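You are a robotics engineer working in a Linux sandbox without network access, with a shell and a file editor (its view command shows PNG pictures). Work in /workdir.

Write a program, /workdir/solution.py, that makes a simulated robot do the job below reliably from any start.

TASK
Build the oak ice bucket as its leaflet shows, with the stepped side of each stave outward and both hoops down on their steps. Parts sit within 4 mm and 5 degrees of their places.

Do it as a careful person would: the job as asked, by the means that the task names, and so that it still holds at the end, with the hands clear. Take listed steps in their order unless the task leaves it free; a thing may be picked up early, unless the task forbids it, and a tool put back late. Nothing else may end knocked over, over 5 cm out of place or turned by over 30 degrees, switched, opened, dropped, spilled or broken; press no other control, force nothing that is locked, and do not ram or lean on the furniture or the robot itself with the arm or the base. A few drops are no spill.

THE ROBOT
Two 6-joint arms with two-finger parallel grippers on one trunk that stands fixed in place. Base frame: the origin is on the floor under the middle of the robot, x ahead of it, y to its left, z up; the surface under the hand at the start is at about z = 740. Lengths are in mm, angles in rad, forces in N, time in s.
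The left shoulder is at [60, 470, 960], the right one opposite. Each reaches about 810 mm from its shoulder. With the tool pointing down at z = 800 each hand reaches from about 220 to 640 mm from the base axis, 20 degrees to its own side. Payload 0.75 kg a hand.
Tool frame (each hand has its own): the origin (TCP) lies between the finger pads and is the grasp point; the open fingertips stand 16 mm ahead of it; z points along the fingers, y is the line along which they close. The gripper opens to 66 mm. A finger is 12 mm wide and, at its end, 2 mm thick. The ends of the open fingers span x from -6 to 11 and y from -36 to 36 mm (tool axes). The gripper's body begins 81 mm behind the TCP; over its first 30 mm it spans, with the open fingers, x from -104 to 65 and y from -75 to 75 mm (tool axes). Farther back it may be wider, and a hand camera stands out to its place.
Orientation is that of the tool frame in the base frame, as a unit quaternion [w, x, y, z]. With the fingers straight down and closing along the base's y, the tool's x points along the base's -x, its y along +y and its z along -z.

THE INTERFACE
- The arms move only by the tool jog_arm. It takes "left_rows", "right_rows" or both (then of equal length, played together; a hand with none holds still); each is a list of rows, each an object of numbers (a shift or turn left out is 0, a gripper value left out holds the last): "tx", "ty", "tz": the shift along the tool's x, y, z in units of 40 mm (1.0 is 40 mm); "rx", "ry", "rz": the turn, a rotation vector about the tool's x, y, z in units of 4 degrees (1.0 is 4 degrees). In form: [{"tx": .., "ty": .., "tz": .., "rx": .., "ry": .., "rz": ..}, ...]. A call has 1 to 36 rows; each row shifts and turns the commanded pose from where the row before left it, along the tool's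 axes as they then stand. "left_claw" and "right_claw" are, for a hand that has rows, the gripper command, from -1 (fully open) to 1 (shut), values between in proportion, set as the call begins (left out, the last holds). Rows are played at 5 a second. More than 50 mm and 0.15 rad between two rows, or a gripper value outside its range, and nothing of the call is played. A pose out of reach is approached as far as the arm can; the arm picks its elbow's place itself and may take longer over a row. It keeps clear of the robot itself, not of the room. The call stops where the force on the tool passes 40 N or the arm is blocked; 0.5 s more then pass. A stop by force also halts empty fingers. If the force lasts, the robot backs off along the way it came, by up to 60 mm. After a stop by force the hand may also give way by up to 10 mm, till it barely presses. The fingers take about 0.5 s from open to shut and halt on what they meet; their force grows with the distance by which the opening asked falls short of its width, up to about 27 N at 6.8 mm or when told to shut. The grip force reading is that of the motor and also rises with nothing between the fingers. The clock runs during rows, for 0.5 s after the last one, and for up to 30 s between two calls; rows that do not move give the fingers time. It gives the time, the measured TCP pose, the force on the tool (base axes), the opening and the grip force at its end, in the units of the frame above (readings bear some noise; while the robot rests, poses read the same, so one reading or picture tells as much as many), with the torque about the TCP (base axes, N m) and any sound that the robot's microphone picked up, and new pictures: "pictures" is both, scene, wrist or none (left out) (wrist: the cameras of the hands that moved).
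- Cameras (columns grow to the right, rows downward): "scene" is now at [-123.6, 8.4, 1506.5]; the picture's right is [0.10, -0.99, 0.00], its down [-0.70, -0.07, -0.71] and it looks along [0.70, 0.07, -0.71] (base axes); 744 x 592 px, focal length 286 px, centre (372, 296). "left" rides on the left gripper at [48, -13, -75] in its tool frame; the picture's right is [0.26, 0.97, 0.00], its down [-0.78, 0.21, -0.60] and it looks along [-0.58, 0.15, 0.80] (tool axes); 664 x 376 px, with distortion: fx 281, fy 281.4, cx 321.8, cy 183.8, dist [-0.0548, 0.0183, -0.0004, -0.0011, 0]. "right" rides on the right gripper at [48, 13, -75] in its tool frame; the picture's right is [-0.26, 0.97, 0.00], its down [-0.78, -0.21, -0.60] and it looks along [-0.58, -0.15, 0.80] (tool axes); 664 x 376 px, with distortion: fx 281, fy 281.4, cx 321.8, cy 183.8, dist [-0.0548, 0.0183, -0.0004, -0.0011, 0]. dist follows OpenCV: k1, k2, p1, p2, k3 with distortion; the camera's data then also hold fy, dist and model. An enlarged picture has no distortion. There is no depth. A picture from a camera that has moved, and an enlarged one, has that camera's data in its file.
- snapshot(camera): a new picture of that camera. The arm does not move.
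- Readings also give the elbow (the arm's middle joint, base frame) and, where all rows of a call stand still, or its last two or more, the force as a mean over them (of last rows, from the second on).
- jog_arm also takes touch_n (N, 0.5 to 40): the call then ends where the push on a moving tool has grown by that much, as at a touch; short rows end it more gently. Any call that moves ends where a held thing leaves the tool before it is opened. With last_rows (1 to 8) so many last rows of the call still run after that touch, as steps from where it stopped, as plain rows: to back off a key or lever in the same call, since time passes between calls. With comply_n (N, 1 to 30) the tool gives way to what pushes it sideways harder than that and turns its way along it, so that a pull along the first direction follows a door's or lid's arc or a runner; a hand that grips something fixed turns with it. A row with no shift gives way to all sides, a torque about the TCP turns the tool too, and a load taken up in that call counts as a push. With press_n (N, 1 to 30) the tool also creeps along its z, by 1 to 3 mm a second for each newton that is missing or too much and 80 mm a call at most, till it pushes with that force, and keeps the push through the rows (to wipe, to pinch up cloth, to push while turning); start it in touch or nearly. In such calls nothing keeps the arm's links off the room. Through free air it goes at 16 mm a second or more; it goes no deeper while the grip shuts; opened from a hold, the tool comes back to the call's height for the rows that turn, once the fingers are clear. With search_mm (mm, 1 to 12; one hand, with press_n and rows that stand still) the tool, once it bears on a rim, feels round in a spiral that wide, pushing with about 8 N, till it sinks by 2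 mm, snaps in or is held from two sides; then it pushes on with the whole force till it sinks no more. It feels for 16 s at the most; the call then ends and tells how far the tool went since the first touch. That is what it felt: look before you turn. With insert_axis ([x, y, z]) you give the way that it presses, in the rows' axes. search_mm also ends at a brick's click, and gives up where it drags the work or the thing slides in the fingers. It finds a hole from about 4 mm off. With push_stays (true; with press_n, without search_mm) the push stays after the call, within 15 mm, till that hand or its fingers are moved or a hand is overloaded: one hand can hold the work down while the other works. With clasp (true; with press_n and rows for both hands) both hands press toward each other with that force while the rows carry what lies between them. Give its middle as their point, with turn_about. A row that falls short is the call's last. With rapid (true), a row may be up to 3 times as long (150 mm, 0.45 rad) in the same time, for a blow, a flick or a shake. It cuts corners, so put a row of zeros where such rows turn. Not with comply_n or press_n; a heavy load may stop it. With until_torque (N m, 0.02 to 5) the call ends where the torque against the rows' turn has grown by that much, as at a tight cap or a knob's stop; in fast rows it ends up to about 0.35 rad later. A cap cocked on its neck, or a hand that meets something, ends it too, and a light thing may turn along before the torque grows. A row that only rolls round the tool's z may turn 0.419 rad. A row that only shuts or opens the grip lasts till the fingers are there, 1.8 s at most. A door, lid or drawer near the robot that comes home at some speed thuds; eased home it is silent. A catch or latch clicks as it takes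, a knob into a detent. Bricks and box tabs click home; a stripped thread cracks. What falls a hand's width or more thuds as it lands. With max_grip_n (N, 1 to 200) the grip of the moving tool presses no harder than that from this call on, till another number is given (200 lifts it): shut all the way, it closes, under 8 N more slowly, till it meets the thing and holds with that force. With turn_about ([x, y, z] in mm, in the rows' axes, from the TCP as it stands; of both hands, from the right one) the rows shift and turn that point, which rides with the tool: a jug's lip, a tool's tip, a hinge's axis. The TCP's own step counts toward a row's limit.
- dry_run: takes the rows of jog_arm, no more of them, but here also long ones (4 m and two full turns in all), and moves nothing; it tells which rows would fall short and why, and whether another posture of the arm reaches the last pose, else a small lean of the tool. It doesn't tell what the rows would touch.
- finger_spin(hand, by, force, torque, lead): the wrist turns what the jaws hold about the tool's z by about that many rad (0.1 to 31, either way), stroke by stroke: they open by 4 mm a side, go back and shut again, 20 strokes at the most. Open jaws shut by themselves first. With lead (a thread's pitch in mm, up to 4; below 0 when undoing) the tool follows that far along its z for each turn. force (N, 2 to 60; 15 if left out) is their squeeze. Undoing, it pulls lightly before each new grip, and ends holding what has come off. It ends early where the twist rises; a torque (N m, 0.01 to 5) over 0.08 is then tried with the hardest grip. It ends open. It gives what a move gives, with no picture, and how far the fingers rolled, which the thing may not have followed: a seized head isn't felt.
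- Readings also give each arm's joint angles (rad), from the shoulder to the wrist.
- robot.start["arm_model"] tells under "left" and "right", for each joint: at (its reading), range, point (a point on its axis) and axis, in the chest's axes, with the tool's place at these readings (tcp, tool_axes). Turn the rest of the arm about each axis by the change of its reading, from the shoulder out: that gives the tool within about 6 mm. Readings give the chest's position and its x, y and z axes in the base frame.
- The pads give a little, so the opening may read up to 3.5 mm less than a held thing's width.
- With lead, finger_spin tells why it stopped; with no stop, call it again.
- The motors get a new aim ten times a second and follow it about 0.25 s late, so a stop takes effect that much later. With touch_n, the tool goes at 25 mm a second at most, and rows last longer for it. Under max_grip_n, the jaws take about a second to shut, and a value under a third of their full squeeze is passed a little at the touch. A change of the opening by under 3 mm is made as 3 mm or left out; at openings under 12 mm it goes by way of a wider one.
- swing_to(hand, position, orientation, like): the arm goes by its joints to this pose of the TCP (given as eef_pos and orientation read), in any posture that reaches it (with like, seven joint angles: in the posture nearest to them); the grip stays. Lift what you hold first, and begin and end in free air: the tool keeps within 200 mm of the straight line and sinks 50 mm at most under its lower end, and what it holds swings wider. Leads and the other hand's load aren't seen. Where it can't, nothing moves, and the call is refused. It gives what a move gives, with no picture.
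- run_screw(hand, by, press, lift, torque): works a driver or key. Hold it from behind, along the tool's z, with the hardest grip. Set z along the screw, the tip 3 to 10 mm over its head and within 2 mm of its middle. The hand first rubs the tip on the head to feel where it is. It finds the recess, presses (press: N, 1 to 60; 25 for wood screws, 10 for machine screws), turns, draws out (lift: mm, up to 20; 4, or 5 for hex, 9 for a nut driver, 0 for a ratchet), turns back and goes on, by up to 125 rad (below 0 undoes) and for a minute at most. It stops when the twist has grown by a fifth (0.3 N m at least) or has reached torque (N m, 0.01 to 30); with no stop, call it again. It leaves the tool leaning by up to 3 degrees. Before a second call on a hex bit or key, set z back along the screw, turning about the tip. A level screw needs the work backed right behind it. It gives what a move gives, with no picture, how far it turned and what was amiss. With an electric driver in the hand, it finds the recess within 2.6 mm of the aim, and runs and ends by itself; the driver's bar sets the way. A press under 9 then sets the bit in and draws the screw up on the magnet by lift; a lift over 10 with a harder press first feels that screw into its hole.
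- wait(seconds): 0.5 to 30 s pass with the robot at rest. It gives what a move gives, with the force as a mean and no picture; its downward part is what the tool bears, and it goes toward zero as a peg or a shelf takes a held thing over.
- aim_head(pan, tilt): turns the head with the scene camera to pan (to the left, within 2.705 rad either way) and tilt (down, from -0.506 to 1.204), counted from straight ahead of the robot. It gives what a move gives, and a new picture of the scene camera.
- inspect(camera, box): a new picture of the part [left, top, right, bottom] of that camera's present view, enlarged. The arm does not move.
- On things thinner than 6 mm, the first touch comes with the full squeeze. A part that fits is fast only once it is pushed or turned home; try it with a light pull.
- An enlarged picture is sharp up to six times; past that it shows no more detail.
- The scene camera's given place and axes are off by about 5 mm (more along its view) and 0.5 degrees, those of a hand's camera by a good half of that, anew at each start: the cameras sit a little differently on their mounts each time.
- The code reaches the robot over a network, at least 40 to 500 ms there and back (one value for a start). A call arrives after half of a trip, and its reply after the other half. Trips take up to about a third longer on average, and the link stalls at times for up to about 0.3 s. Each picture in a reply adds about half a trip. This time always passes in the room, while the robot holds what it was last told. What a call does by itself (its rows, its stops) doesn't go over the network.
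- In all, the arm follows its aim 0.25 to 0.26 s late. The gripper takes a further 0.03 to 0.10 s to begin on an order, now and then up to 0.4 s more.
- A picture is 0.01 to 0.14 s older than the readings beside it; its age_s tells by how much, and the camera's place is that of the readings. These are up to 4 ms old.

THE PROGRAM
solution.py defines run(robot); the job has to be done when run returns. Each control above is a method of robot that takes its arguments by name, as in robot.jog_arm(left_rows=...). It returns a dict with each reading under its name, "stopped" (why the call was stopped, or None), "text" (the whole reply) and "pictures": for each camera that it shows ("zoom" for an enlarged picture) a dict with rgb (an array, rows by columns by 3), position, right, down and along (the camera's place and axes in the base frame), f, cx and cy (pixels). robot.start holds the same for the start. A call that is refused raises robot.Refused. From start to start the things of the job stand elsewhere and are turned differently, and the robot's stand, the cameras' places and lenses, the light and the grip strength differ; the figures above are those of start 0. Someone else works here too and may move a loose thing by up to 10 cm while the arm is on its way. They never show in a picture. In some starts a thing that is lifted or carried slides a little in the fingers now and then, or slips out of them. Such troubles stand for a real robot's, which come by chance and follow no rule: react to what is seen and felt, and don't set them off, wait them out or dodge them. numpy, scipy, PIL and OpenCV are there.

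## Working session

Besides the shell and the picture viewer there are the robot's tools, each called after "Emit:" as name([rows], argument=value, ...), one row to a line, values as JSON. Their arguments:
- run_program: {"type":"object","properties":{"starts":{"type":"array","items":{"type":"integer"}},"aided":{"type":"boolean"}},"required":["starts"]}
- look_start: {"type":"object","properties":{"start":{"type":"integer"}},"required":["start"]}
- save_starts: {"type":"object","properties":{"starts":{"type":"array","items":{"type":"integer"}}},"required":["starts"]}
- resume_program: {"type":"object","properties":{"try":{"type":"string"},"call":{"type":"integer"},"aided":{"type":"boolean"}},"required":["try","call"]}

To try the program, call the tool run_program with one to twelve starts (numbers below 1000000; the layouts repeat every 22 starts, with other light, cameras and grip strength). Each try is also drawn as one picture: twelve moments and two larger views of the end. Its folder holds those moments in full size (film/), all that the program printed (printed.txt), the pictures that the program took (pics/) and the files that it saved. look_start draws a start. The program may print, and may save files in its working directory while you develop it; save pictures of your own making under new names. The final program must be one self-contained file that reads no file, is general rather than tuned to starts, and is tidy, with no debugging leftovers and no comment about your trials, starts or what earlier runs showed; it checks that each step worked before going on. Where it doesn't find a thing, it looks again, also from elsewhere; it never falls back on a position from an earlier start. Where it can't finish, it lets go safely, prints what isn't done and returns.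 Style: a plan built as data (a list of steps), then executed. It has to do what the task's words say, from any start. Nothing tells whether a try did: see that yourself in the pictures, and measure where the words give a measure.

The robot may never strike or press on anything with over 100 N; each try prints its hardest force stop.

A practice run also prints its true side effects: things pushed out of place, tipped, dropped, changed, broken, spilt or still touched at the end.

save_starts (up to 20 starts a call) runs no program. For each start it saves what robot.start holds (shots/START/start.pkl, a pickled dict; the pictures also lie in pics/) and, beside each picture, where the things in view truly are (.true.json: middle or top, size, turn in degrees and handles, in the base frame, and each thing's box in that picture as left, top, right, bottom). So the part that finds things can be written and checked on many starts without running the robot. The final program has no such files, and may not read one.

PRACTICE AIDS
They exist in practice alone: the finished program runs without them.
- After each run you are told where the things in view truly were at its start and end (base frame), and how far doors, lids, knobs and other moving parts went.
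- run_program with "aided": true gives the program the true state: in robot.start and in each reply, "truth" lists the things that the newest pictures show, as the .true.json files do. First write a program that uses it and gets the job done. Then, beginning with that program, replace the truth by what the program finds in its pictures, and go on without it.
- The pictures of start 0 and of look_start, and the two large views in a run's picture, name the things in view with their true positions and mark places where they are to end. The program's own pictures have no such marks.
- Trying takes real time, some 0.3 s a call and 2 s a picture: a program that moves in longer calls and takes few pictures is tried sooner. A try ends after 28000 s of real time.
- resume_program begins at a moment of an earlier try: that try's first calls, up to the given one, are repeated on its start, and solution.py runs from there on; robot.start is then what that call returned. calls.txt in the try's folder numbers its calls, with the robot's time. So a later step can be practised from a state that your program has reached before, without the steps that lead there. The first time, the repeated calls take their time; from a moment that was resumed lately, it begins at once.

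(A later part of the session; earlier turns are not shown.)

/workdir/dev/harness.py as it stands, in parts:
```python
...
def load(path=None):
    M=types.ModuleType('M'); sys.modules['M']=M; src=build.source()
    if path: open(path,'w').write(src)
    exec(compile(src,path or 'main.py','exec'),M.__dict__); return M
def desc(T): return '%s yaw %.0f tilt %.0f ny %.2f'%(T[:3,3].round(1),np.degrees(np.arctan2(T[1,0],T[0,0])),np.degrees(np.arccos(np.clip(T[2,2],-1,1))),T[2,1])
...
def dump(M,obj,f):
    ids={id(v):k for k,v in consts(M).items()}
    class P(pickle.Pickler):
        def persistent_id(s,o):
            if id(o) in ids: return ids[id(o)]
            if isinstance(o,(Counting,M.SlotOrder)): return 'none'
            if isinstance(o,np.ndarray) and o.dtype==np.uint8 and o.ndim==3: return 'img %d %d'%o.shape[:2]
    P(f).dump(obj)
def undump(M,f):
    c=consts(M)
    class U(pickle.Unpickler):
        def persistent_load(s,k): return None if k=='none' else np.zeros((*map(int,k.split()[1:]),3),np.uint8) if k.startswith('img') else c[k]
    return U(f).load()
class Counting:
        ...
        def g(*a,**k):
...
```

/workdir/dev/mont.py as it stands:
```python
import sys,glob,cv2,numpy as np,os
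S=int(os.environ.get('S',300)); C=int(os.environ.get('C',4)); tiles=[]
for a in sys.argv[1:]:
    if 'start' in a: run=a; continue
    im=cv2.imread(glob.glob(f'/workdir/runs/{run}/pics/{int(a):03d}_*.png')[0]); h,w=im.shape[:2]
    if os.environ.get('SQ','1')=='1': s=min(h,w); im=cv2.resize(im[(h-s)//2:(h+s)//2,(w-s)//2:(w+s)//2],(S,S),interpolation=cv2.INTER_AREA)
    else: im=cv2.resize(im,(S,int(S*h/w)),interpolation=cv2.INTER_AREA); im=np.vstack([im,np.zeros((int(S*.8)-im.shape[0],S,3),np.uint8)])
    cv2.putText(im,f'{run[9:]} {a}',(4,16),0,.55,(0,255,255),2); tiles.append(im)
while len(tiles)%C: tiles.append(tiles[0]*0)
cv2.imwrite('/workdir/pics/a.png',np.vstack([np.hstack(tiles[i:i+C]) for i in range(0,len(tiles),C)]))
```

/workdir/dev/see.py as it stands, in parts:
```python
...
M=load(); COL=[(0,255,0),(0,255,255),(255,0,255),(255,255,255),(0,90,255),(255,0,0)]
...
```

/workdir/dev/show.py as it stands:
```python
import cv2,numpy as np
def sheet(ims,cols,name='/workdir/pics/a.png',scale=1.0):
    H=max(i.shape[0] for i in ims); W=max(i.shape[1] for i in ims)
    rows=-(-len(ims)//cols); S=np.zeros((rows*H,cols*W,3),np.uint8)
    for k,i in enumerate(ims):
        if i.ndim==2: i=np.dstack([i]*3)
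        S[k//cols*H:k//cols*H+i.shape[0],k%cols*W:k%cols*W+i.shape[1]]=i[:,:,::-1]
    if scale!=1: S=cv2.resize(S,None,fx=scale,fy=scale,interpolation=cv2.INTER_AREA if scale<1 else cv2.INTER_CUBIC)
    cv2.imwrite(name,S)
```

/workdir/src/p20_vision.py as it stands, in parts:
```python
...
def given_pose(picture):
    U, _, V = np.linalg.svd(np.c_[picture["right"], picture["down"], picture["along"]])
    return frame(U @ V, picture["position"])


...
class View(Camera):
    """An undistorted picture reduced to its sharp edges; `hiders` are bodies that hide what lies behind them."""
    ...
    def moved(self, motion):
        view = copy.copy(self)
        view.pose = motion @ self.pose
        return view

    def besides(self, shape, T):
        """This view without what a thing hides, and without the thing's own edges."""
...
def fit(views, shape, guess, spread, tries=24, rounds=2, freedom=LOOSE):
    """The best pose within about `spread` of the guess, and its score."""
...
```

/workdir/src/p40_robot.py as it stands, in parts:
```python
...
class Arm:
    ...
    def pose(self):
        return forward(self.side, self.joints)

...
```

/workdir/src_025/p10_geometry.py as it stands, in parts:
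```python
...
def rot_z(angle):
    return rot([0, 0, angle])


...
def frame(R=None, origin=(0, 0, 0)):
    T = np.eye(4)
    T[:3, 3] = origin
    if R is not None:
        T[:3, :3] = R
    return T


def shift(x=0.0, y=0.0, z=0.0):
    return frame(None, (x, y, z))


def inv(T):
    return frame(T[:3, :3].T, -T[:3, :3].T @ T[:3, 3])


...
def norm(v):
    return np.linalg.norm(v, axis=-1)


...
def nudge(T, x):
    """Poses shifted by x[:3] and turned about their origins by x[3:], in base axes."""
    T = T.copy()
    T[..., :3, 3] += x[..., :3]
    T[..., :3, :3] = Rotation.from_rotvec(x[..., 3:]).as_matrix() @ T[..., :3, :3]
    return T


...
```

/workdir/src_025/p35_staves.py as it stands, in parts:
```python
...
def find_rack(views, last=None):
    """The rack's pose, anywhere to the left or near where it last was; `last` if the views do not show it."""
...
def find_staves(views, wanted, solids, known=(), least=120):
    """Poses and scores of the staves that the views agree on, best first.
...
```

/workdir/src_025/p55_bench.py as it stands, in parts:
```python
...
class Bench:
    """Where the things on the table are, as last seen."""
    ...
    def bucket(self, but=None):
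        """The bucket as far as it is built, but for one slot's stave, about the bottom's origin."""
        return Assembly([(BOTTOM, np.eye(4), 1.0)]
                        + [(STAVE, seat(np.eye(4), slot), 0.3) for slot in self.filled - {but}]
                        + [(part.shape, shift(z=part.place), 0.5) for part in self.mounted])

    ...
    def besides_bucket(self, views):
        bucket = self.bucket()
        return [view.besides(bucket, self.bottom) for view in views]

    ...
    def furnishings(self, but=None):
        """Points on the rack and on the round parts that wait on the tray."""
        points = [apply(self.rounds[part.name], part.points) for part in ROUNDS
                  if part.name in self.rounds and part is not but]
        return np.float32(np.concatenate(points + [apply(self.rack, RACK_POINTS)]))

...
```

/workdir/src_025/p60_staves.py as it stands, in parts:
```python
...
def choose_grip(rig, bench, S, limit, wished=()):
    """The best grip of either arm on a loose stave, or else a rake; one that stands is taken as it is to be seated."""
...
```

View /workdir/pics/a.png

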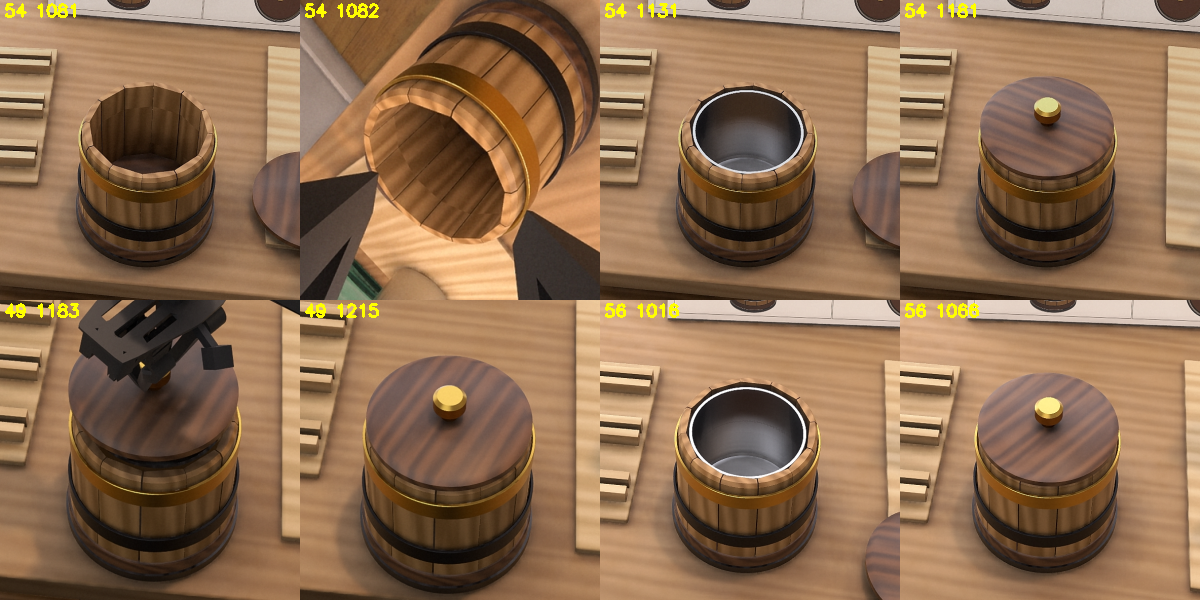

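```bash
cd /workdir; cat runs/025_start58/printed.txt | head -20; ls runs/025_start58/film; python - <<'EOF'
import glob,json
run='025_start58'
files={int(f.split('/')[-1].split('_')[0]):f for f in glob.glob(f'/workdir/runs/{run}/pics/*_zoom.json')}
calls=[l.split() for l in open(f'/workdir/runs/{run}/calls.txt')]
ins=[c for c in calls if c[-1]=='inspect']; n=sorted(files); print(len(ins),len(n))
for k,c in zip(n,ins):
    if 1380<float(c[1])<1900:
        j=json.load(open(files[k])); print(k,c[1],[round(x) for x in j['position']],round(j['f']),end=' | ')
EOF
```

```text
stave 12: no stave is found that can be gripped
stave 12: no stave is found that can be gripped
stave 12: no stave is found that can be gripped
stave 12: a stave is not where it was seen
stave 12: no stave is found that can be gripped
stave 12: no stave is found that can be gripped
stave 12: a stave is not where it was seen
stave 12: no stave is found that can be gripped
stave 12: no stave is found that can be gripped
stave 12: there is no room to grip a stave
stave 12: a stave is not where it was seen
stave 12: no stave is found that can be gripped
stave 12: the cameras do not show what the left hand should hold
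The ice bucket is built.
00_0s.png
01_49s.png
02_108s.png
03_180s.png
04_313s.png
05_505s.png
06_785s.png
07_970s.png
08_1213s.png
09_1495s.png
10_1845s.png
11_2178s.png
490 490
890 1387.4 [556, 322, 922] 337 | 891 1387.7 [-124, 8, 1505] 2116 | 896 1401.7 [312, -12, 1064] 640 | 906 1418.5 [351, 23, 1042] 408 | 907 1418.9 [-124, 8, 1505] 2116 | 910 1424.5 [322, 32, 965] 477 | 911 1424.8 [-124, 8, 1505] 2116 | 914 1427.3 [338, 14, 934] 471 | 915 1427.7 [-124, 8, 1505] 2123 | 918 1430.1 [338, 15, 928] 475 | 919 1430.5 [-124, 8, 1505] 2116 | 922 1432.9 [338, 13, 926] 474 | 923 1433.3 [-124, 8, 1505] 2123 | 926 1438.7 [338, 12, 908] 476 | 927 1439.1 [-125, 8, 1505] 2116 | 931 1444.8 [328, 5, 962] 530 | 932 1445.2 [-124, 8, 1505] 2123 | 935 1450.6 [-124, 8, 1505] 2010 | 936 1451.3 [-124, 8, 1505] 1416 | 937 1451.8 [528, 371, 1060] 456 | 940 1455.3 [453, 245, 1093] 444 | 945 1465.8 [-124, 8, 1505] 2010 | 946 1466.5 [-124, 8, 1505] 1423 | 947 1467.0 [529, 372, 1060] 456 | 950 1472.7 [456, 103, 1121] 451 | 955 1488.7 [-124, 8, 1505] 2010 | 956 1489.4 [-124, 8, 1505] 1369 | 957 1490.0 [477, 318, 1066] 458 | 961 1495.8 [486, 123, 1144] 450 | 966 1509.4 [-124, 8, 1505] 2010 | 969 1513.1 [-124, 8, 1505] 1111 | 970 1513.7 [387, 208, 1095] 452 | 973 1516.5 [279, 124, 1099] 445 | 978 1532.3 [651, -326, 873] 429 | 984 1542.2 [-124, 8, 1505] 2010 | 985 1542.8 [-124, 8, 1505] 1357 | 986 1543.4 [487, 618, 1064] 458 | 989 1548.9 [407, 342, 1121] 444 | 994 1559.9 [-124, 8, 1505] 2010 | 995 1560.6 [-124, 8, 1505] 1066 | 996 1561.1 [356, 368, 1096] 459 | 999 1569.2 [217, -97, 1035] 447 | 1005 1581.8 [-124, 8, 1505] 2010 | 1008 1586.6 [-124, 8, 1505] 1181 | 1009 1587.2 [397, 69, 1062] 456 | 1012 1590.6 [344, -46, 1105] 453 | 1017 1607.8 [604, -124, 884] 395 | 1023 1618.2 [-124, 8, 1505] 2010 | 1024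 1618.9 [-124, 8, 1505] 1277 | 1025 1619.5 [414, 481, 1058] 450 | 1028 1623.6 [391, 194, 1143] 446 | 1033 1635.2 [-124, 8, 1505] 2010 | 1034 1635.9 [-124, 8, 1505] 1114 | 1035 1636.4 [352, 543, 1097] 452 | 1038 1643.7 [354, 110, 1098] 445 | 1043 1657.6 [-124, 8, 1505] 2010 | 1044 1658.2 [-124, 8, 1505] 1369 | 1045 1658.8 [479, 318, 1063] 456 | 1048 1662.2 [426, 202, 1101] 445 | 1052 1672.8 [519, 59, 879] 426 | 1057 1682.2 [-124, 8, 1505] 2010 | 1060 1686.0 [-124, 8, 1505] 1111 | 1061 1686.5 [387, 207, 1095] 452 | 1064 1695.0 [267, -24, 1118] 448 | 1070 1717.9 [586, -64, 895] 421 | 1076 1728.7 [-124, 8, 1505] 2010 | 1077 1729.3 [-124, 8, 1505] 1357 | 1078 1729.9 [486, 621, 1062] 457 | 1082 1741.7 [448, 133, 1060] 444 | 1088 1754.7 [-124, 8, 1505] 2010 | 1089 1755.4 [-124, 8, 1505] 1069 | 1090 1756.0 [359, 364, 1090] 452 | 1093 1760.8 [238, 270, 1095] 443 | 1096 1768.9 [509, 54, 876] 437 | 1103 1780.1 [538, 47, 903] 487 | 1104 1780.5 [-124, 8, 1505] 2123 | 1109 1788.9 [-124, 8, 1505] 2010 | 1112 1796.5 [459, 345, 1105] 487 | 1113 1796.8 [-124, 8, 1505] 1854 | 1119 1813.0 [462, -28, 1081] 589 | 1120 1813.3 [353, 206, 970] 429 | 1121 1813.6 [-124, 8, 1505] 2123 | 1122 1814.1 [462, -28, 1081] 501 | 1123 1814.9 [462, -28, 1081] 578 | 1132 1830.2 [441, 14, 1044] 402 | 1133 1830.5 [-124, 8, 1505] 2116 | 1136 1836.7 [328, -13, 987] 460 | 1137 1837.0 [-124, 8, 1505] 2123 | 1140 1839.4 [337, -20, 971] 458 | 1141 1839.8 [-124, 8, 1505] 2116 | 1144 1842.2 [343, -24, 950] 460 | 1145 1842.5 [-124, 8, 1505] 2116 | 1149 1845.0 [342, -24, 949] 458 | 1150 1845.4 [-124, 8, 1505] 2116 | 1153 1847.8 [341, -24, 950] 466 | 1154 1848.2 [-124, 8, 1505] 2123 | 1157 1853.7 [342, -24, 932] 464 | 1158 1854.1 [-124, 8, 1505] 2116 | 1162 1859.9 [340, -29, 986] 652 | 1163 1860.2 [-124, 8, 1505] 2116 | 1166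 1865.4 [-124, 8, 1505] 2010 | 1171 1874.3 [385, -277, 1061] 517 | 1172 1874.7 [-124, 8, 1505] 2123 | 1173 1875.3 [386, 211, 1073] 521 | 1178 1884.9 [-124, 8, 1505] 1838 | 1181 1890.2 [500, -259, 910] 456 | 1187 1899.1 [499, -261, 914] 320 | 1188 1899.4 [-124, 8, 1505] 2116 | 
```

```bash
cd /workdir; SQ=0 S=500 C=3 python dev/mont.py 025_start58 956 957 961 1044 1048 1052 1096 1103 978
```

```text
(no output)
```

View /workdir/pics/a.png

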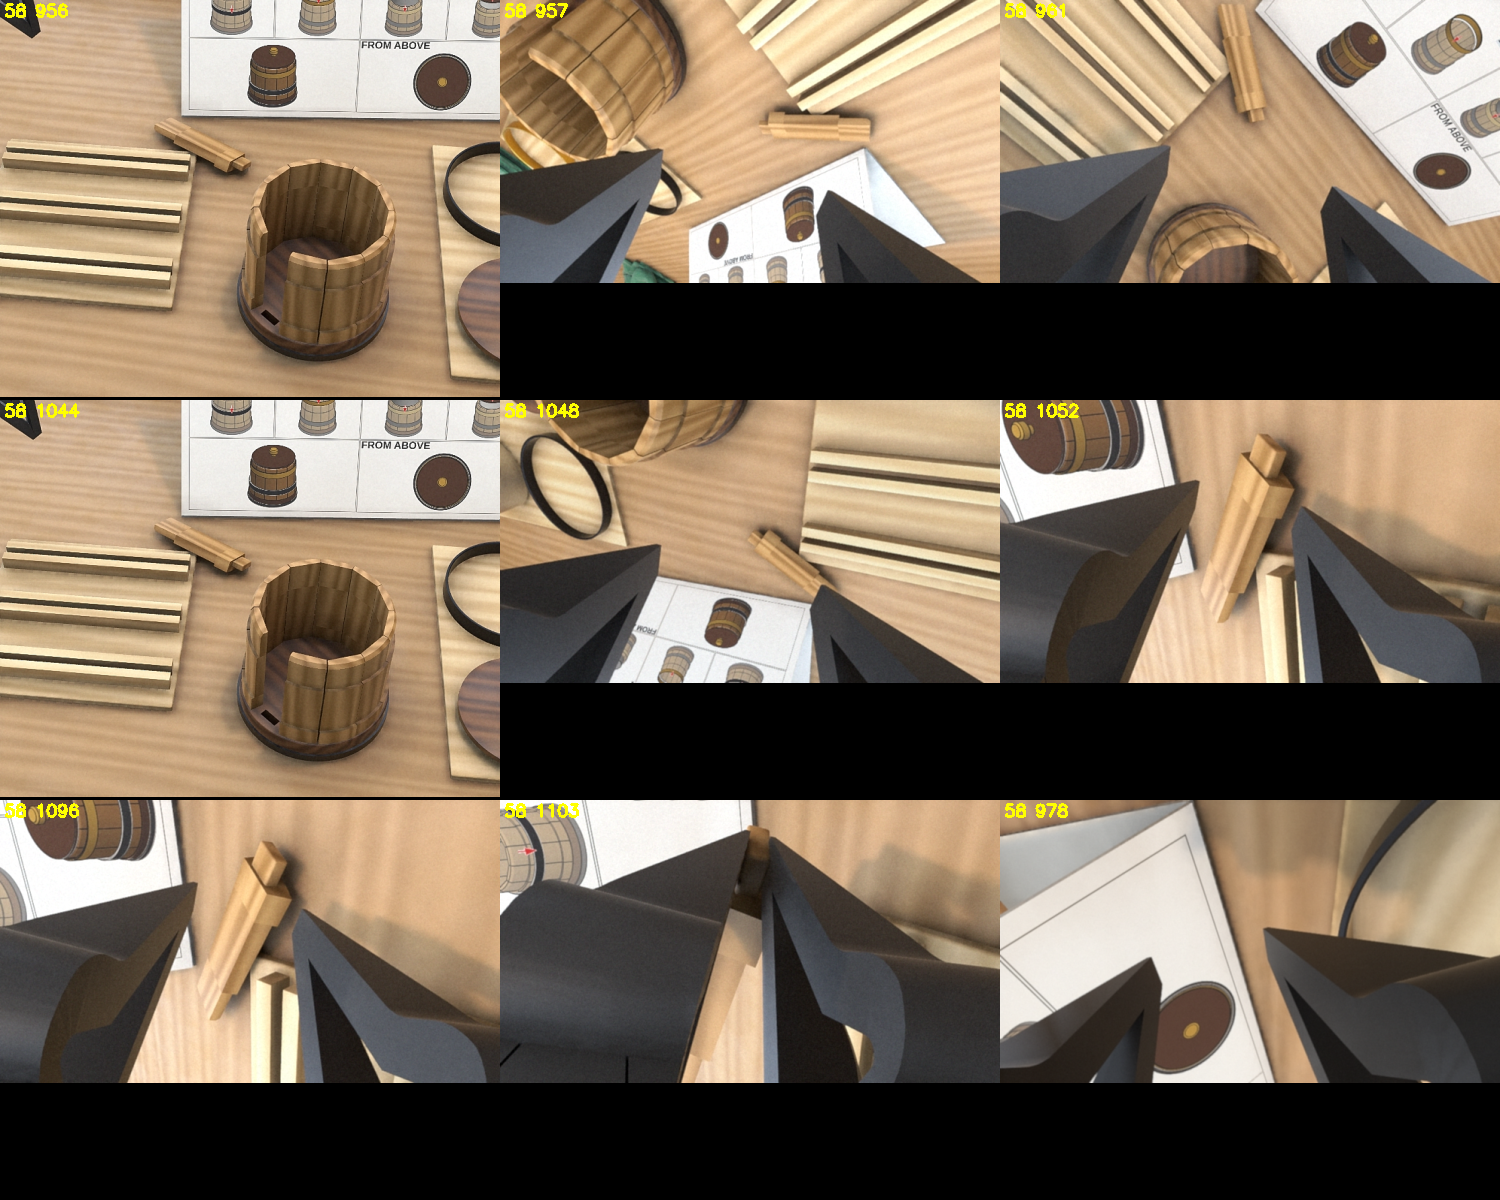

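```bash
cd /workdir; cat src/p50_grips.py | sed -n 1,175p; sed -n 1,30p src/p45_calibration.py
```

```text
from p45_calibration import *
# ----------------------------------------------------------- choosing grips

RAKE_COST = 9.0
TAKING = 36


@dataclass
class Grip:
    """A tool pose to close the fingers at, and how to come and go; with `pull`, they only rake that way."""
    cost: float
    arm: Arm
    pose: np.ndarray
    opening: float
    width: float = 8.0
    lift: np.ndarray = None
    pull: np.ndarray = None

    def back(self, distance):
        return self.pose @ shift(z=-distance)


@functools.cache
def hand(side, opening):
    return Body(finger_hulls(opening) + body_hulls(side))


def near(cloud, point, radius):
    return cloud[norm(cloud - np.float32(point)) < radius]


def effort(arm, poses):
    """The worst strain at these tool poses; infinite if one is out of reach."""
    found = [arm.easiest(T) for T in poses]
    return np.inf if any(q is None for q in found) else max(map(strain, found))


def face_grip(point, angle, side):
    """Fingers on a stave's faces at this point, from the top turned by `angle` toward x.

    The hand's camera is on that side of the stave's x.
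    """
    return frame(rot_y(angle) @ DOWN @ rot_z(0 if side < 0 else np.pi), point) @ shift(-2, 0, -8)


def top_grip(side, lean):
    return face_grip((0, -0.5, STAVE_HALF - 18), side * lean, side)


# Grips for holding a stave between two hand-overs, the better kinds first: tenon end, flank, top.
PASSING_GRIPS = [[face_grip((0, 2.5, -39), np.pi + angle, side) for angle in (0, 0.6, -0.6) for side in (1, -1)],
                 [face_grip((0, 1, -4), angle, side) for angle in (1.4, -1.4) for side in (1, -1)],
                 [top_grip(side, 0) for side in (1, -1)]]


def pinch_table():
    """Ways to pinch a stave by its sides (axis 0) or its faces (axis 1), cheapest first, as columns."""
    sections = [(0, 0, 0, -55, 17.5), (1, 0, 0, -55, 6.5)]
    for along in (0, -12, 12, -24, 24, -39, 44):
        radius = next(r for r, z in STAVE_PROFILE[1::2] if along < z)
        back = STAVE_BACK * np.cos(STAVE_WEDGE) - SLOT_RING
        edge, crown = radius * np.cos(STAVE_WEDGE) - SLOT_RING, radius - SLOT_RING
        sections += [(0, 0, (back + edge) / 2, along, 2 * radius * np.sin(STAVE_WEDGE)),
                     (1, 0, (back + crown) / 2, along, crown - back)]
    ways = itertools.product((0, 0.22, -0.22, 0.45, -0.45), (0, 0.45, -0.45),
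                             (0, 0.25, -0.25, 0.5, -0.5, 0.65, -0.65, 0.8, -0.8), (0, np.pi), (10, 6, 3.5, 2, 0.5))
    table = np.array([section + way for section, way in itertools.product(sections, ways)])
    axis, _, _, along, _, roll, yaw, tilt, _, depth = table.T
    cost = (((along + 4) / 35) ** 2 + 2.5 * np.abs(roll) + 7 * np.abs(yaw) + tilt ** 2
            + (1 + 2 * axis) * np.interp(depth, (0.5, 3.5, 10), (1.3, 0.4, 0)))
    return np.c_[cost, table][np.argsort(cost)].T


PINCHES = pinch_table()


def floor_under(S):
    """The table's height by a stave; it is as far off as the stave seems to sink in."""
    return np.clip(STAVE_BODY.height(S), TABLE_Z - 2.5, TABLE_Z)


def stave_holds(arm, S):
    """Tool poses within the arm's reach that pinch a stave at S, as (cost, pose, width)."""
    cost, axis, *centre, width, roll, yaw, tilt, flip, depth = PINCHES
    closing = S[:3, axis.astype(int)]
    slope = np.arcsin(np.clip(closing[2], -1, 1)) + roll
    T = np.tile(np.eye(4), (len(cost), 1, 1))
    T[:, :3, :3] = (Rotation.from_euler("ZXY", np.c_[heading(closing) - np.pi / 2 + yaw, slope, tilt + np.pi])
                    * Rotation.from_rotvec(np.outer(flip, UP))).as_matrix()
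    depth = depth + width / 2 * np.abs(np.sin(roll))
    T[:, :3, 3] = apply(S, np.transpose(centre)) - 2 * T[:, :3, 0] + (depth - 16)[:, None] * T[:, :3, 2]
    fine = ((np.abs(slope) < 0.8) & (hand(arm.side, 36).height(T) > floor_under(S) + 0.3)
            & (norm(T[:, :3, 3] - HAND * T[:, :3, 2] - shoulder(arm.side)) < 598))
    return zip(cost[fine], T[fine], width[fine])


def lift_way(arm, S):
    """Out of the rack's groove for a stave that stands; else up, and a little toward the arm."""
    if S[2, 2] > 0.97:
        return S[:3, 2]
    return unit(UP + 0.2 * unit((shoulder(arm.side) - S[:3, 3]) * [1, 1, 0]))


def pick_grip(arm, S, cloud, wished=(), shunned=(), limit=np.inf):
    """The cheapest grip on the stave at S that has room among the points, or None.

    `wished` are further (cost, pose, width) to choose from; `shunned` are tool poses that failed.
    """
    close, around = near(cloud, S[:3, 3], 110), near(cloud, S[:3, 3], 330)
    around = around[around[:, 2] > S[2, 3] + 15]
    both = np.r_[close, np.float32(apply(S, STAVE_POINTS))]
    lift = lift_way(arm, S)
    covered = 4.0 * (min(STAVE_BODY.gap(shift(*lift * h) @ S, close, 1) for h in (8, 18, 32)) < -1.5)
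    best = None
    for cost, T, width in sorted([*wished, *stave_holds(arm, S)], key=lambda hold: hold[0]):
        cost += covered
        if cost >= limit:
            break
        cost += effort(arm, [T])
        cost += sum(2.0 for P in shunned if norm(T[:3, 3] - P[:3, 3]) < 25 and abs(T[:3, 1] @ P[:3, 1]) > 0.9)
        if cost >= limit or hand(arm.side, round(width)).gap(T, close, 1) < -0.5:
            continue
        cost += 0.5 * effort(arm, [T @ shift(z=-60), shift(*lift * 35) @ T])
        for spare in (16, 9) if width > 20 else (28, 14):
            body = hand(arm.side, round(width + spare))
            if cost >= limit or body.height(T) < floor_under(S) or body.gap(T, both, 1) < -0.3:
                continue
            fingers = min(body.gap(T @ shift(z=-back), both, 6) for back in (3, 12, 25))
            rest = min(body.gap(T @ shift(z=-back), around, 12) for back in (0, 30, 60))
            total = cost + 0.12 * (6 - fingers) ** 2 + 0.01 * (12 - rest) ** 2
            if min(fingers, rest) > 0.3 and total < limit:
                best, limit = Grip(total, arm, T, round(width + spare), width, lift), total
    return best


def fingertips_at(point, tilt, flip, depth=0.0):
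    """The tool pose whose fingers close along y and end this far past the point."""
    return frame(rot_y(tilt) @ DOWN @ rot_z(flip), point) @ shift(-2, 0, depth - 16)


def rake_poses(S, way, opening):
    """Tool poses with the fingertips behind a lying stave that is to go this way, as (cost, pose), cheapest first."""
    points = apply(S, STAVE_POINTS)
    foot = frame(rot_z(heading(way)), (*S[:2, 3], points[:, 2].min()))
    behind = apply(inv(foot), points)[:, 0].min()
    options = itertools.product((0, 15, -15, 30, -30) if opening > 20 else (0,), (8, 14, 22), (2, 4.5),
                                np.arange(-4, 5) * 0.2, (0, 0.2, -0.2, 0.45, -0.45), (0, np.pi))
    return sorted(((abs(offset) / 20 + gap / 20 + height / 5 + tilt ** 2 + abs(roll) * opening / 6,
                    foot @ frame(rot_x(roll), (behind - gap, offset, height + abs(roll) * opening / 2 + 3 * abs(tilt)))
                    @ fingertips_at((0, 0, 0), tilt, flip)) for offset, gap, height, tilt, roll, flip in options),
                  key=lambda option: option[0])


def pick_rake(arms, S, cloud, shunned=(), limit=np.inf):
    """The cheapest way to rake a lying stave to where it can be gripped, or None."""
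    cloud, best = near(cloud, S[:3, 3], 450), None
    both = np.r_[cloud, np.float32(apply(S, STAVE_POINTS))]
    along = unit(S[:3, 2] * [1, 1, 0])
    for sense, (way, opening) in itertools.product((1, -1), ((along, 10), (np.cross(UP, along), 40))):
        way, ends = sense * way, []
        for distance in range(10, 181, 10):
            there = shift(*way * distance) @ S
            if STAVE_BODY.gap(shift(z=2) @ there, cloud, 1) < -2.5 or there[0, 3] < 300:
                break
            if distance % 30 == 0:
                ends += [(grip.cost + distance / 60, distance) for arm in arms
                         if (grip := pick_grip(arm, there, cloud, limit=7))]
        if not ends:
            continue
        gripping, distance = min(ends)
        pull = way * (distance + 14)
        for arm, (cost, T) in itertools.product(arms, rake_poses(S, way, opening)):
            body, ahead = hand(arm.side, opening), [shift(*pull * share) @ T for share in np.linspace(0, 1, 8)]
            cost += RAKE_COST + gripping / 2 + 2 * sum(alike(T, P, 15, 0.3) for P in shunned)
            if cost < limit and body.height(T) > TABLE_Z:
from p40_robot import *
# -------------------------------------------------------------- calibration

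CLEAR_Z = 885.0
CLEAR_X = 660.0


def wall(x, things=()):
    """Keeps the hands from the leaflet, which leans back behind the work and behind these things' points."""
    y, z = np.mgrid[-400:400:20, 0:400:20].reshape(2, -1)
    for points in things:
        x = np.maximum(x, points[:, 0].max() + 25 - np.maximum(0, np.abs(y - points[:, 1].mean()) - 90))
    return np.float32(np.c_[x + 0.2 * z, y, TABLE_Z + z])


def viewpoints(arm, target, eyes, cloud, floor):
    """Easy postures in free air from which the hand's camera sees the target."""
    body, found = Body(arm.hulls()), []
    for eye, roll in itertools.product(eyes, np.arange(8) * np.pi / 4):
        T = arm.tool_for_view(eye, target, rot_z(roll)[0])
        q = arm.easiest(T)
        if q is not None and strain(q) < 0.7 and T[0, 3] > 230:
            if min(body.height(T) - floor, body.gap(T, cloud)) > 30:
                found.append(q)
    return found


def telling_postures(arm, target, count):
    """Postures that between them show every error of the arm, in an order that keeps ways short."""
    rng = np.random.default_rng(1)
```

```bash
cd /workdir; sed -n 1,180p src/p35_staves.py; cat dev/t_lean.py | head -20
```

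```text
from p30_parts import *
# ------------------------------------------------------- finding the staves

STAVE_BODY = Body(STAVE.hulls)
STAVE_POINTS = surface(STAVE.hulls, 3.0)
RACK_POINTS = surface(RACK.hulls)


def find_rack(views, last=None):
    """The rack's pose, anywhere to the left or near where it last was; `last` if the views do not show it."""
    grid = itertools.product(np.arange(380, 640, 4), np.arange(120, 420, 20), np.arange(-0.14, 0.15, 0.035))
    rough = [search(views[:1], RACK, np.array([frame(rot_z(yaw), (x, y, TABLE_Z)) for x, y, yaw in grid]), LEVEL)]
    rough += [] if last is None else [last]
    poses = np.array([T @ shift(x, y) for T in rough for x in (-75, 0, 75) for y in range(-40, 41, 4)])
    poses = np.array(rough + [search([view], RACK, poses, LEVEL, 20) for view in views])
    # Each camera may be slightly off, so each view has a fit of its own.
    fits = np.array([refine([view], RACK, poses, (3,) + FINE, LEVEL) for view in views])
    scores = np.array([score([view], RACK, fitted) for view, fitted in zip(views, fits)])
    best = np.maximum(scores, 0).sum(0).argmax()
    seen = scores[:, best] > (-np.inf if last is None else 200)
    return mean_pose(fits[seen, best][-2:]) if seen.any() else last


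def stave_templates():
    """Looks of a stave for each slant to the camera, each hung on one of its two long outlines."""
    templates = {}
    middle = np.abs(STAVE_SKETCH.points[:, 2]) < 20
    for slant in np.radians([0, 14, 25, 33, 40, 46, 52, 57, 62, 67, -14, -25, -33, -40, -46, -52, -57, -62, -67]):
        for roll in np.arange(16) * np.pi / 8:
            R = rot_y(np.pi / 2 - slant) @ rot_z(roll)
            points, tangents = STAVE_SKETCH.points @ R.T, STAVE_SKETCH.tangents @ R.T
            lengths = STAVE_SKETCH.visible(1e4 * R[2:])[0] * STAVE_SKETCH.lengths * norm(tangents[:, :2])
            seen = lengths > 2
            bins = np.rint(heading(tangents[seen].T) * BINS / np.pi).astype(np.int32)
            for sense in (-1, 1):
                x, y, _ = STAVE_SKETCH.points[np.argmax(np.where(middle, sense * points[:, 1], -99))]
                hang = frame(R) @ shift(-x, -y)
                samples = np.float32(hang @ np.c_[STAVE_SKETCH.points[seen], np.ones(seen.sum())].T)
                templates.setdefault(slant, []).append((hang, samples, bins, np.float32(lengths[seen])))
    return templates


TEMPLATES = stave_templates()


def edge_odds(view, sigma):
    """For each direction and every second pixel, the log odds that an outline runs there."""
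    y, x = np.mgrid[0:view.height:2, 0:view.width:2]
    odds = np.zeros((BINS,) + x.shape, np.float32)
    for k, edge in enumerate(view.nearest[:, ::2, ::2]):
        miss = (view.place[edge, 0] - np.float32(x)) ** 2 + (view.place[edge, 1] - np.float32(y)) ** 2
        hit = view.weight[edge] * np.exp(miss * np.float32(-0.5 / sigma ** 2))
        chance = 0.8 * cv2.GaussianBlur(hit, (0, 0), 2.5 * sigma) + 0.15
        odds[k] = np.log(0.45 + 0.55 * hit / chance) * ~view.hidden[::2, ::2]
    odds[:, [0, -1]] = odds[:, :, [0, -1]] = -0.2
    return odds


def straight_edges(view, wanted, scale):
    """Points on long straight edges, a few millimetres apart, and the edges' directions."""
    place, tangent = view.place[wanted], view.normal[wanted, ::-1] * [-1, 1]
    k = np.rint(view.angle[wanted] * BINS / np.pi).astype(int) % BINS
    support, direction = np.zeros(len(k)), np.zeros(tangent.shape)
    for along in np.linspace(-10, 10, 8) * scale:
        probe = place + tangent * along
        x, y = np.clip(probe + 0.5, 0, [view.width - 1, view.height - 1]).astype(int).T
        edge = view.nearest[k, y, x]
        weight = view.weight[edge] * (norm(view.place[edge] - probe) < 1 + 0.08 * abs(along))
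        support += weight / 8
        direction += (weight * along)[:, None] * (view.place[edge] - place)
    order = np.argsort(-support)[:(support > 0.6).sum()]
    cells = np.c_[place[order] // (4 * scale), k[order] // 4]
    order = order[np.sort(np.unique(cells, axis=0, return_index=True)[1])[:2000]]
    return place[order], unit(direction[order])


def stave_guesses(view, wanted, count=800):
    """Rough poses of staves that have an outline among the wanted edges."""
    scale = view.scale(view.on_plane(view.place[wanted].mean(0), TABLE_Z + 25))
    place, direction = straight_edges(view, wanted, scale)
    place, direction = np.r_[place, place], np.r_[direction, -direction]
    odds = edge_odds(view, 1.7 * scale)
    _, height, width = odds.shape
    odds = np.tile(odds.ravel(), 3)
    z = -view.rays(place)
    x = view.rays(place + direction) + z
    x = unit(x - z * (x * z).sum(1)[:, None])
    hooks = np.tile(np.eye(4), (len(place), 1, 1))
    hooks[:, :3, :3] = np.stack([x, np.cross(z, x), z], -1)
    first_bin = np.rint(np.arctan2(direction[:, 0], -direction[:, 1]) * BINS / np.pi).astype(np.int32) % BINS + BINS
    u, v = view.centre / 2 + 0.5
    lens = np.array([[view.f / 2, 0, u], [0, view.f / 2, v], [0, 0, 1]]) @ inv(view.pose)[:3]
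    scores, poses = [np.zeros(0)], [hooks[:0]]
    for slant, templates in TEMPLATES.items():
        rise = np.abs(np.cos(slant) * x[:, 2] + np.sin(slant) * z[:, 2])
        some = (rise < 0.6) | (rise > 0.85)
        if not some.any():
            continue
        placed = hooks[some]
        placed[:, :3, 3] = view.on_plane(place[some], TABLE_Z + 18 + 52 * rise[some])
        stack = np.float32(lens @ placed).transpose(1, 0, 2).reshape(-1, 4)
        table = []
        for _, samples, bins, lengths in templates:
            u, v, w = (stack @ samples).reshape(3, len(placed), -1)
            rows = (first_bin[some, None] - bins) * height + np.clip(v / w, 0, height - 1).astype(np.int32)
            table.append(odds.take(rows * width + np.clip(u / w, 0, width - 1).astype(np.int32), mode="clip") @ lengths)
        scores.append(np.max(table, 0) - 25 * np.minimum(rise, 1 - rise)[some])
        poses.append(placed @ np.array([hang for hang, *_ in templates])[np.argmax(table, 0)])
    poses = np.concatenate(poses)[np.argsort(-np.concatenate(scores))[:12 * count]]
    taken = collections.defaultdict(itertools.count)
    ranks = np.array([next(taken[tuple(cell)]) for cell in view.project(poses[:, :3, 3]) // (25 * scale)])
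    return poses[ranks < 14][:count]


def distinct(poses, scores, count, distance, angle):
    """The best poses that differ from each other by this much."""
    poses, chosen = poses[np.argsort(-scores)], []
    while len(poses) and len(chosen) < count:
        chosen.append(poses[0])
        change = poses - poses[0]
        poses = poses[(norm(change[:, :3, 3]) > distance) | (norm(norm(change[:, :3, :3])) > 1.41 * angle)]
    return np.array(chosen).reshape(-1, 4, 4)


def turned_about(T):
    """The four poses in which a stave fills about the same room."""
    return [T @ shift(y=2) @ frame(np.diag(signs)) @ shift(y=-2)
            for signs in ((1, 1, 1), (-1, -1, 1), (-1, 1, -1), (1, -1, -1))]


def polish(views, T):
    """The best pose among a stave's turned and slightly moved versions."""
    rng = np.random.default_rng(0)
    poses = np.repeat(turned_about(T), (14, 6, 6, 6), 0)
    jumps = rng.normal(size=(len(poses), 6)) * [1, 1, 1, 0.015, 0.015, 0.015]
    jumps += np.outer(rng.normal(size=len(poses)), np.r_[4 * T[:3, 2], 0, 0, 0])
    jumps += np.outer(rng.normal(size=len(poses)), np.r_[0, 0, 0, 0.15 * T[:3, 2]])
    jumps[0] = 0
    poses = refine(views, STAVE, nudge(poses, jumps), FINE[:-1])
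    return poses[score(views, STAVE, poses).argmax()]


def evidence(views, T):
    """A stave's score, less what a longer straight edge, as of the table, would give just as well."""
    here, *slid = score(views, STAVE, np.array([T @ shift(z=z) for z in (0, -40, 40)]))
    return here - 1.3 * max(0, *slid)


def find_staves(views, wanted, solids, known=(), least=120):
    """Poses and scores of the staves that the views agree on, best first.

    `wanted` tells for points whether to look there; `solids` are points that no stave can hold.
    """
    guesses = [np.reshape(known, (-1, 4, 4))]
    for view in views:
        edges = wanted(view.on_plane(view.place, TABLE_Z + 20)) & view.clear & (view.weight > 0.3)
        poses = stave_guesses(view, edges) if edges.sum() > 50 else []
        if len(poses):
            poses = refine([view], STAVE_SKETCH, poses, (2.5, 1.6, 1.0, 0.7))
            poses = distinct(poses, score([view], STAVE_SKETCH, poses, 0.8), 120, 6, 0.3)
            rays = np.c_[unit(poses[:, :3, 3] - view.eye), np.zeros((len(poses), 3))]
            guesses += [nudge(poses, rays * depth) for depth in range(-24, 25, 8)]
    poses = refine(views, STAVE_SKETCH, np.concatenate(guesses), (3, 2, 1.3, 0.8))
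    poses = distinct(poses, score(views, STAVE_SKETCH, poses, 0.8), 200, 3, 0.2)
    poses = refine(views, STAVE, poses, (1, 0.7, 0.5))
    found = []
    for _ in range(30):
        poses = poses[[-6 < STAVE_BODY.height(T) - TABLE_Z < 50 and STAVE_BODY.gap(T, solids, 1) > -2.5
                       for T in poses]]
        scores = score(views, STAVE, poses) if len(poses) else np.zeros(1)
        if scores.max() < 0.7 * least:
            break
        T = polish(views, poses[scores.argmax()])
        poses = np.delete(poses, scores.argmax(), 0)
        if score(views, STAVE, T[None])[0] > least and STAVE_BODY.gap(T, solids, 1) > -2.5:
            if (points := evidence(views, T)) > least:
                found.append((T, points))
                solids = np.r_[solids, np.float32(apply(T, STAVE_POINTS))]
            views = [view.besides(STAVE, T) for view in views]
    return found
from see import *
ims=[]
CASES={'023_start23':M.BRASS_HOOP,'023_start24':M.LID,'023_start25':M.BLACK_HOOP,'023_start28':M.BLACK_HOOP,'023_start30':M.BRASS_HOOP,'023_start33':M.BLACK_HOOP,'022_start18':None}
def last4(run):
    ins=[int(l.split()[0]) for l in open(f'/workdir/runs/{run}/calls.txt') if 'inspect' in l]
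    return [c for c in ins if all(c+k in ins for k in range(4))][-1]
if __name__=='__main__':
  for run,part in CASES.items():
    c0=last4(run); ck=max(int(f[:-4]) for f in os.listdir(f'/workdir/runs/{run}/ck') if int(f[:-4])<c0)
    rig,bench,_=undump(M,open(f'/workdir/runs/{run}/ck/{ck}.pkl','rb')); part=part or M.ROUNDS[len(bench.mounted)]
    for c in [c0+int(k) for k in sys.argv[1:]]:
        p=pic(run,c); v=M.View(p,M.given_pose(p)@rig.head_error).besides(bench.bucket(),bench.bottom); it=[]
        for o in M.ROUNDS:
            if o.name in bench.rounds and o is not part: v=v.besides(o.shape,bench.rounds[o.name])
        t=time.time(); T=M.find_leaning(v,part,bench.bottom); print(run,c,part.name,None if T is None else (desc(T),round(M.support([v],part.shape,T),2),M.score([v],part.shape,T[None])),round(time.time()-t))
        if T is not None: it.append((part.shape,T))
        im=draw(v,it,1.5); x,y=np.clip(v.project(bench.bottom[:3,3]+[0,-50,60])*1.5,[220,180],[1116-220,888-180]).astype(int); ims.append(im[y-180:y+180,x-220:x+220])
  sheet(ims,4)
```

```bash
cd /workdir/dev; sed -n 1,40p see.py | cut -c1-220; cat > t_58.py <<'EOF'
from see import *
import json,glob,time
run='025_start58'
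def P(k):
    f=glob.glob(f'/workdir/runs/{run}/pics/{k:03d}_*.json')[0]; j=json.load(open(f)); j['rgb']=cv2.imread(f[:-4]+'png')[...,::-1].copy(); return j
ck=sorted(int(x[:-4]) for x in os.listdir('/workdir/runs/024_start36/ck')); rig,bench,_=undump(M,open(f'/workdir/runs/024_start36/ck/{ck[len(ck)//2]}.pkl','rb'))
bench=M.Bench(); B=M.frame(M.rot_z(np.radians(49)),(436,-28,766))
p=P(1044); v=M.View(p,M.given_pose(p))
best=None
for k in range(12):
    bench.bottom=B; bench.filled=frozenset(range(12))-{k}
    T,s=M.fit([v],bench.bucket(),B,[6,6,6,.01,.01,.03],20)
    if best is None or s>best[0]: best=s,k,T
s,k,T=best; bench.filled=frozenset(range(12))-{k}; v=v.moved(B@M.inv(T)); print(s,k)
bench.rack=M.find_rack([v]); print(desc(bench.rack))
bench.rounds={'black hoop':M.shift(587,-240,748),'brass hoop':M.shift(433,-400,748),'steel liner':M.shift(579,-388,748),'lid':M.shift(433,-240,748)}
vs=bench.besides_bucket([v.besides(M.RACK,bench.rack)])
f=M.find_staves(vs,lambda p:M.norm(p-[626,105,750])<150,np.float32(bench.furnishings()))
for S,p in f: print(desc(S),p,S[:3,:3].round(2).tolist())
bench.staves=f[:1]; S=f[0][0]; S[:3,3]=[626,105,750]
import pickle; pickle.dump((S,bench.rack,k),open('/tmp/s58.pkl','wb'))
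for arm in rig.arms.values(): arm.load=None
rng=np.random.default_rng(0)
for n in range(10):
    S2=M.nudge(S,rng.normal(size=6)*[1,1,1,.02,.02,.02]*(n>0)); bench.staves=[(S2,400)]
    t=time.time(); g=M.choose_grip(rig,bench,S2,40); print(None if g is None else (round(g.cost,1),g.arm.name,g.width,g.pose[:3,2].round(2).tolist(),g.pull),round(time.time()-t,1))
EOF
python t_58.py
```

```text
"""see.py RUN call[:who] ...  draws the logged fits on the picture of that call"""
from harness import *
import json,glob
from show import sheet
M=load(); COL=[(0,255,0),(0,255,255),(255,0,255),(255,255,255),(0,90,255),(255,0,0)]
def fits(run):
    f=open(f'/workdir/runs/{run}/fits.pkl','rb')
    while True:
        try: yield pickle.load(f)
        except EOFError: return
def pic(run,call):
    d=f'/workdir/runs/{run}/'
    if run.startswith('019'): call-=sum(1 for l in open(d+'trace.txt') if 'REFUSED' in l and int(l.split()[0])<=call)
    ins=[int(l.split()[0]) for l in open(d+'calls.txt') if 'inspect' in l]
    fs=sorted(glob.glob(d+'pics/*_zoom.png'),key=lambda x:int(os.path.basename(x).split('_')[0]))
    f=fs[ins.index(call)-len(ins)]
    p=json.load(open(f[:-3]+'json')); p['rgb']=cv2.imread(f)[:,:,::-1].copy(); return p
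def view(run,call,pose,hidden):
    class V(M.View):
        def depths(s,h):
            m=M.View.depths(s,h)
            if not hasattr(s,'hidden'): m[np.unpackbits(hidden)[:s.height*s.width].reshape(s.height,s.width)[::2,::2]>0]=1
            return m
    return V(pic(run,call),pose)
def shape(n):
    if isinstance(n,str): return consts(M)[n]
    b=M.Bench(); b.filled=frozenset(n[0]); b.mounted=[p for p in M.ROUNDS if p.name in n[1]]; return b.bucket()
def draw(v,items,scale=1,im=None,col=0):
    if im is None:
        im=cv2.resize(v.rgb,None,fx=scale,fy=scale,interpolation=cv2.INTER_CUBIC)
        h=cv2.resize(np.uint8(v.hidden),im.shape[1::-1],interpolation=cv2.INTER_NEAREST)>0; im[h]=im[h]*[1,.8,1]+[0,50,0]
    for n,(sh,T) in enumerate(items):
        m=M.Match(v.behind(sh.placed(T)) if isinstance(sh,M.Assembly) else v,sh,T[None])
        for x,y,nx,ny,w in zip(m.x[0],m.y[0],m.nx[0],m.ny[0],m.length[0]):
            if w>0: cv2.line(im,tuple(np.int32((np.array([x-ny,y+nx])+.5)*scale*8-4)),tuple(np.int32((np.array([x+ny,y-nx])+.5)*scale*8-4)),COL[(n+col)%6],1,cv2.LINE_AA,3)
    return im
if __name__=='__main__':
    run=os.path.basename(glob.glob('/workdir/runs/'+sys.argv[1])[0]); F=list(fits(run)); ims=[]; sc=float(os.environ.get('S',1))
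    for c in map(int,sys.argv[2:]):
        im=None; n=0; last={}
587.1505 3
[515.  218.2 740. ] yaw -0 tilt 0 ny -0.00
[635.5 103.2 749.6] yaw -32 tilt 93 ny -0.95 329.81097 [[0.81, -0.28, 0.52], [-0.51, 0.12, 0.85], [-0.3, -0.95, -0.05]]
None 0.7
None 0.7
None 0.7
None 0.7
None 0.7
None 0.7
None 0.7
(np.float64(9.5), 'left', np.float64(6.5), [0.67, -0.22, -0.71], None) 0.8
None 0.5
None 0.7
```

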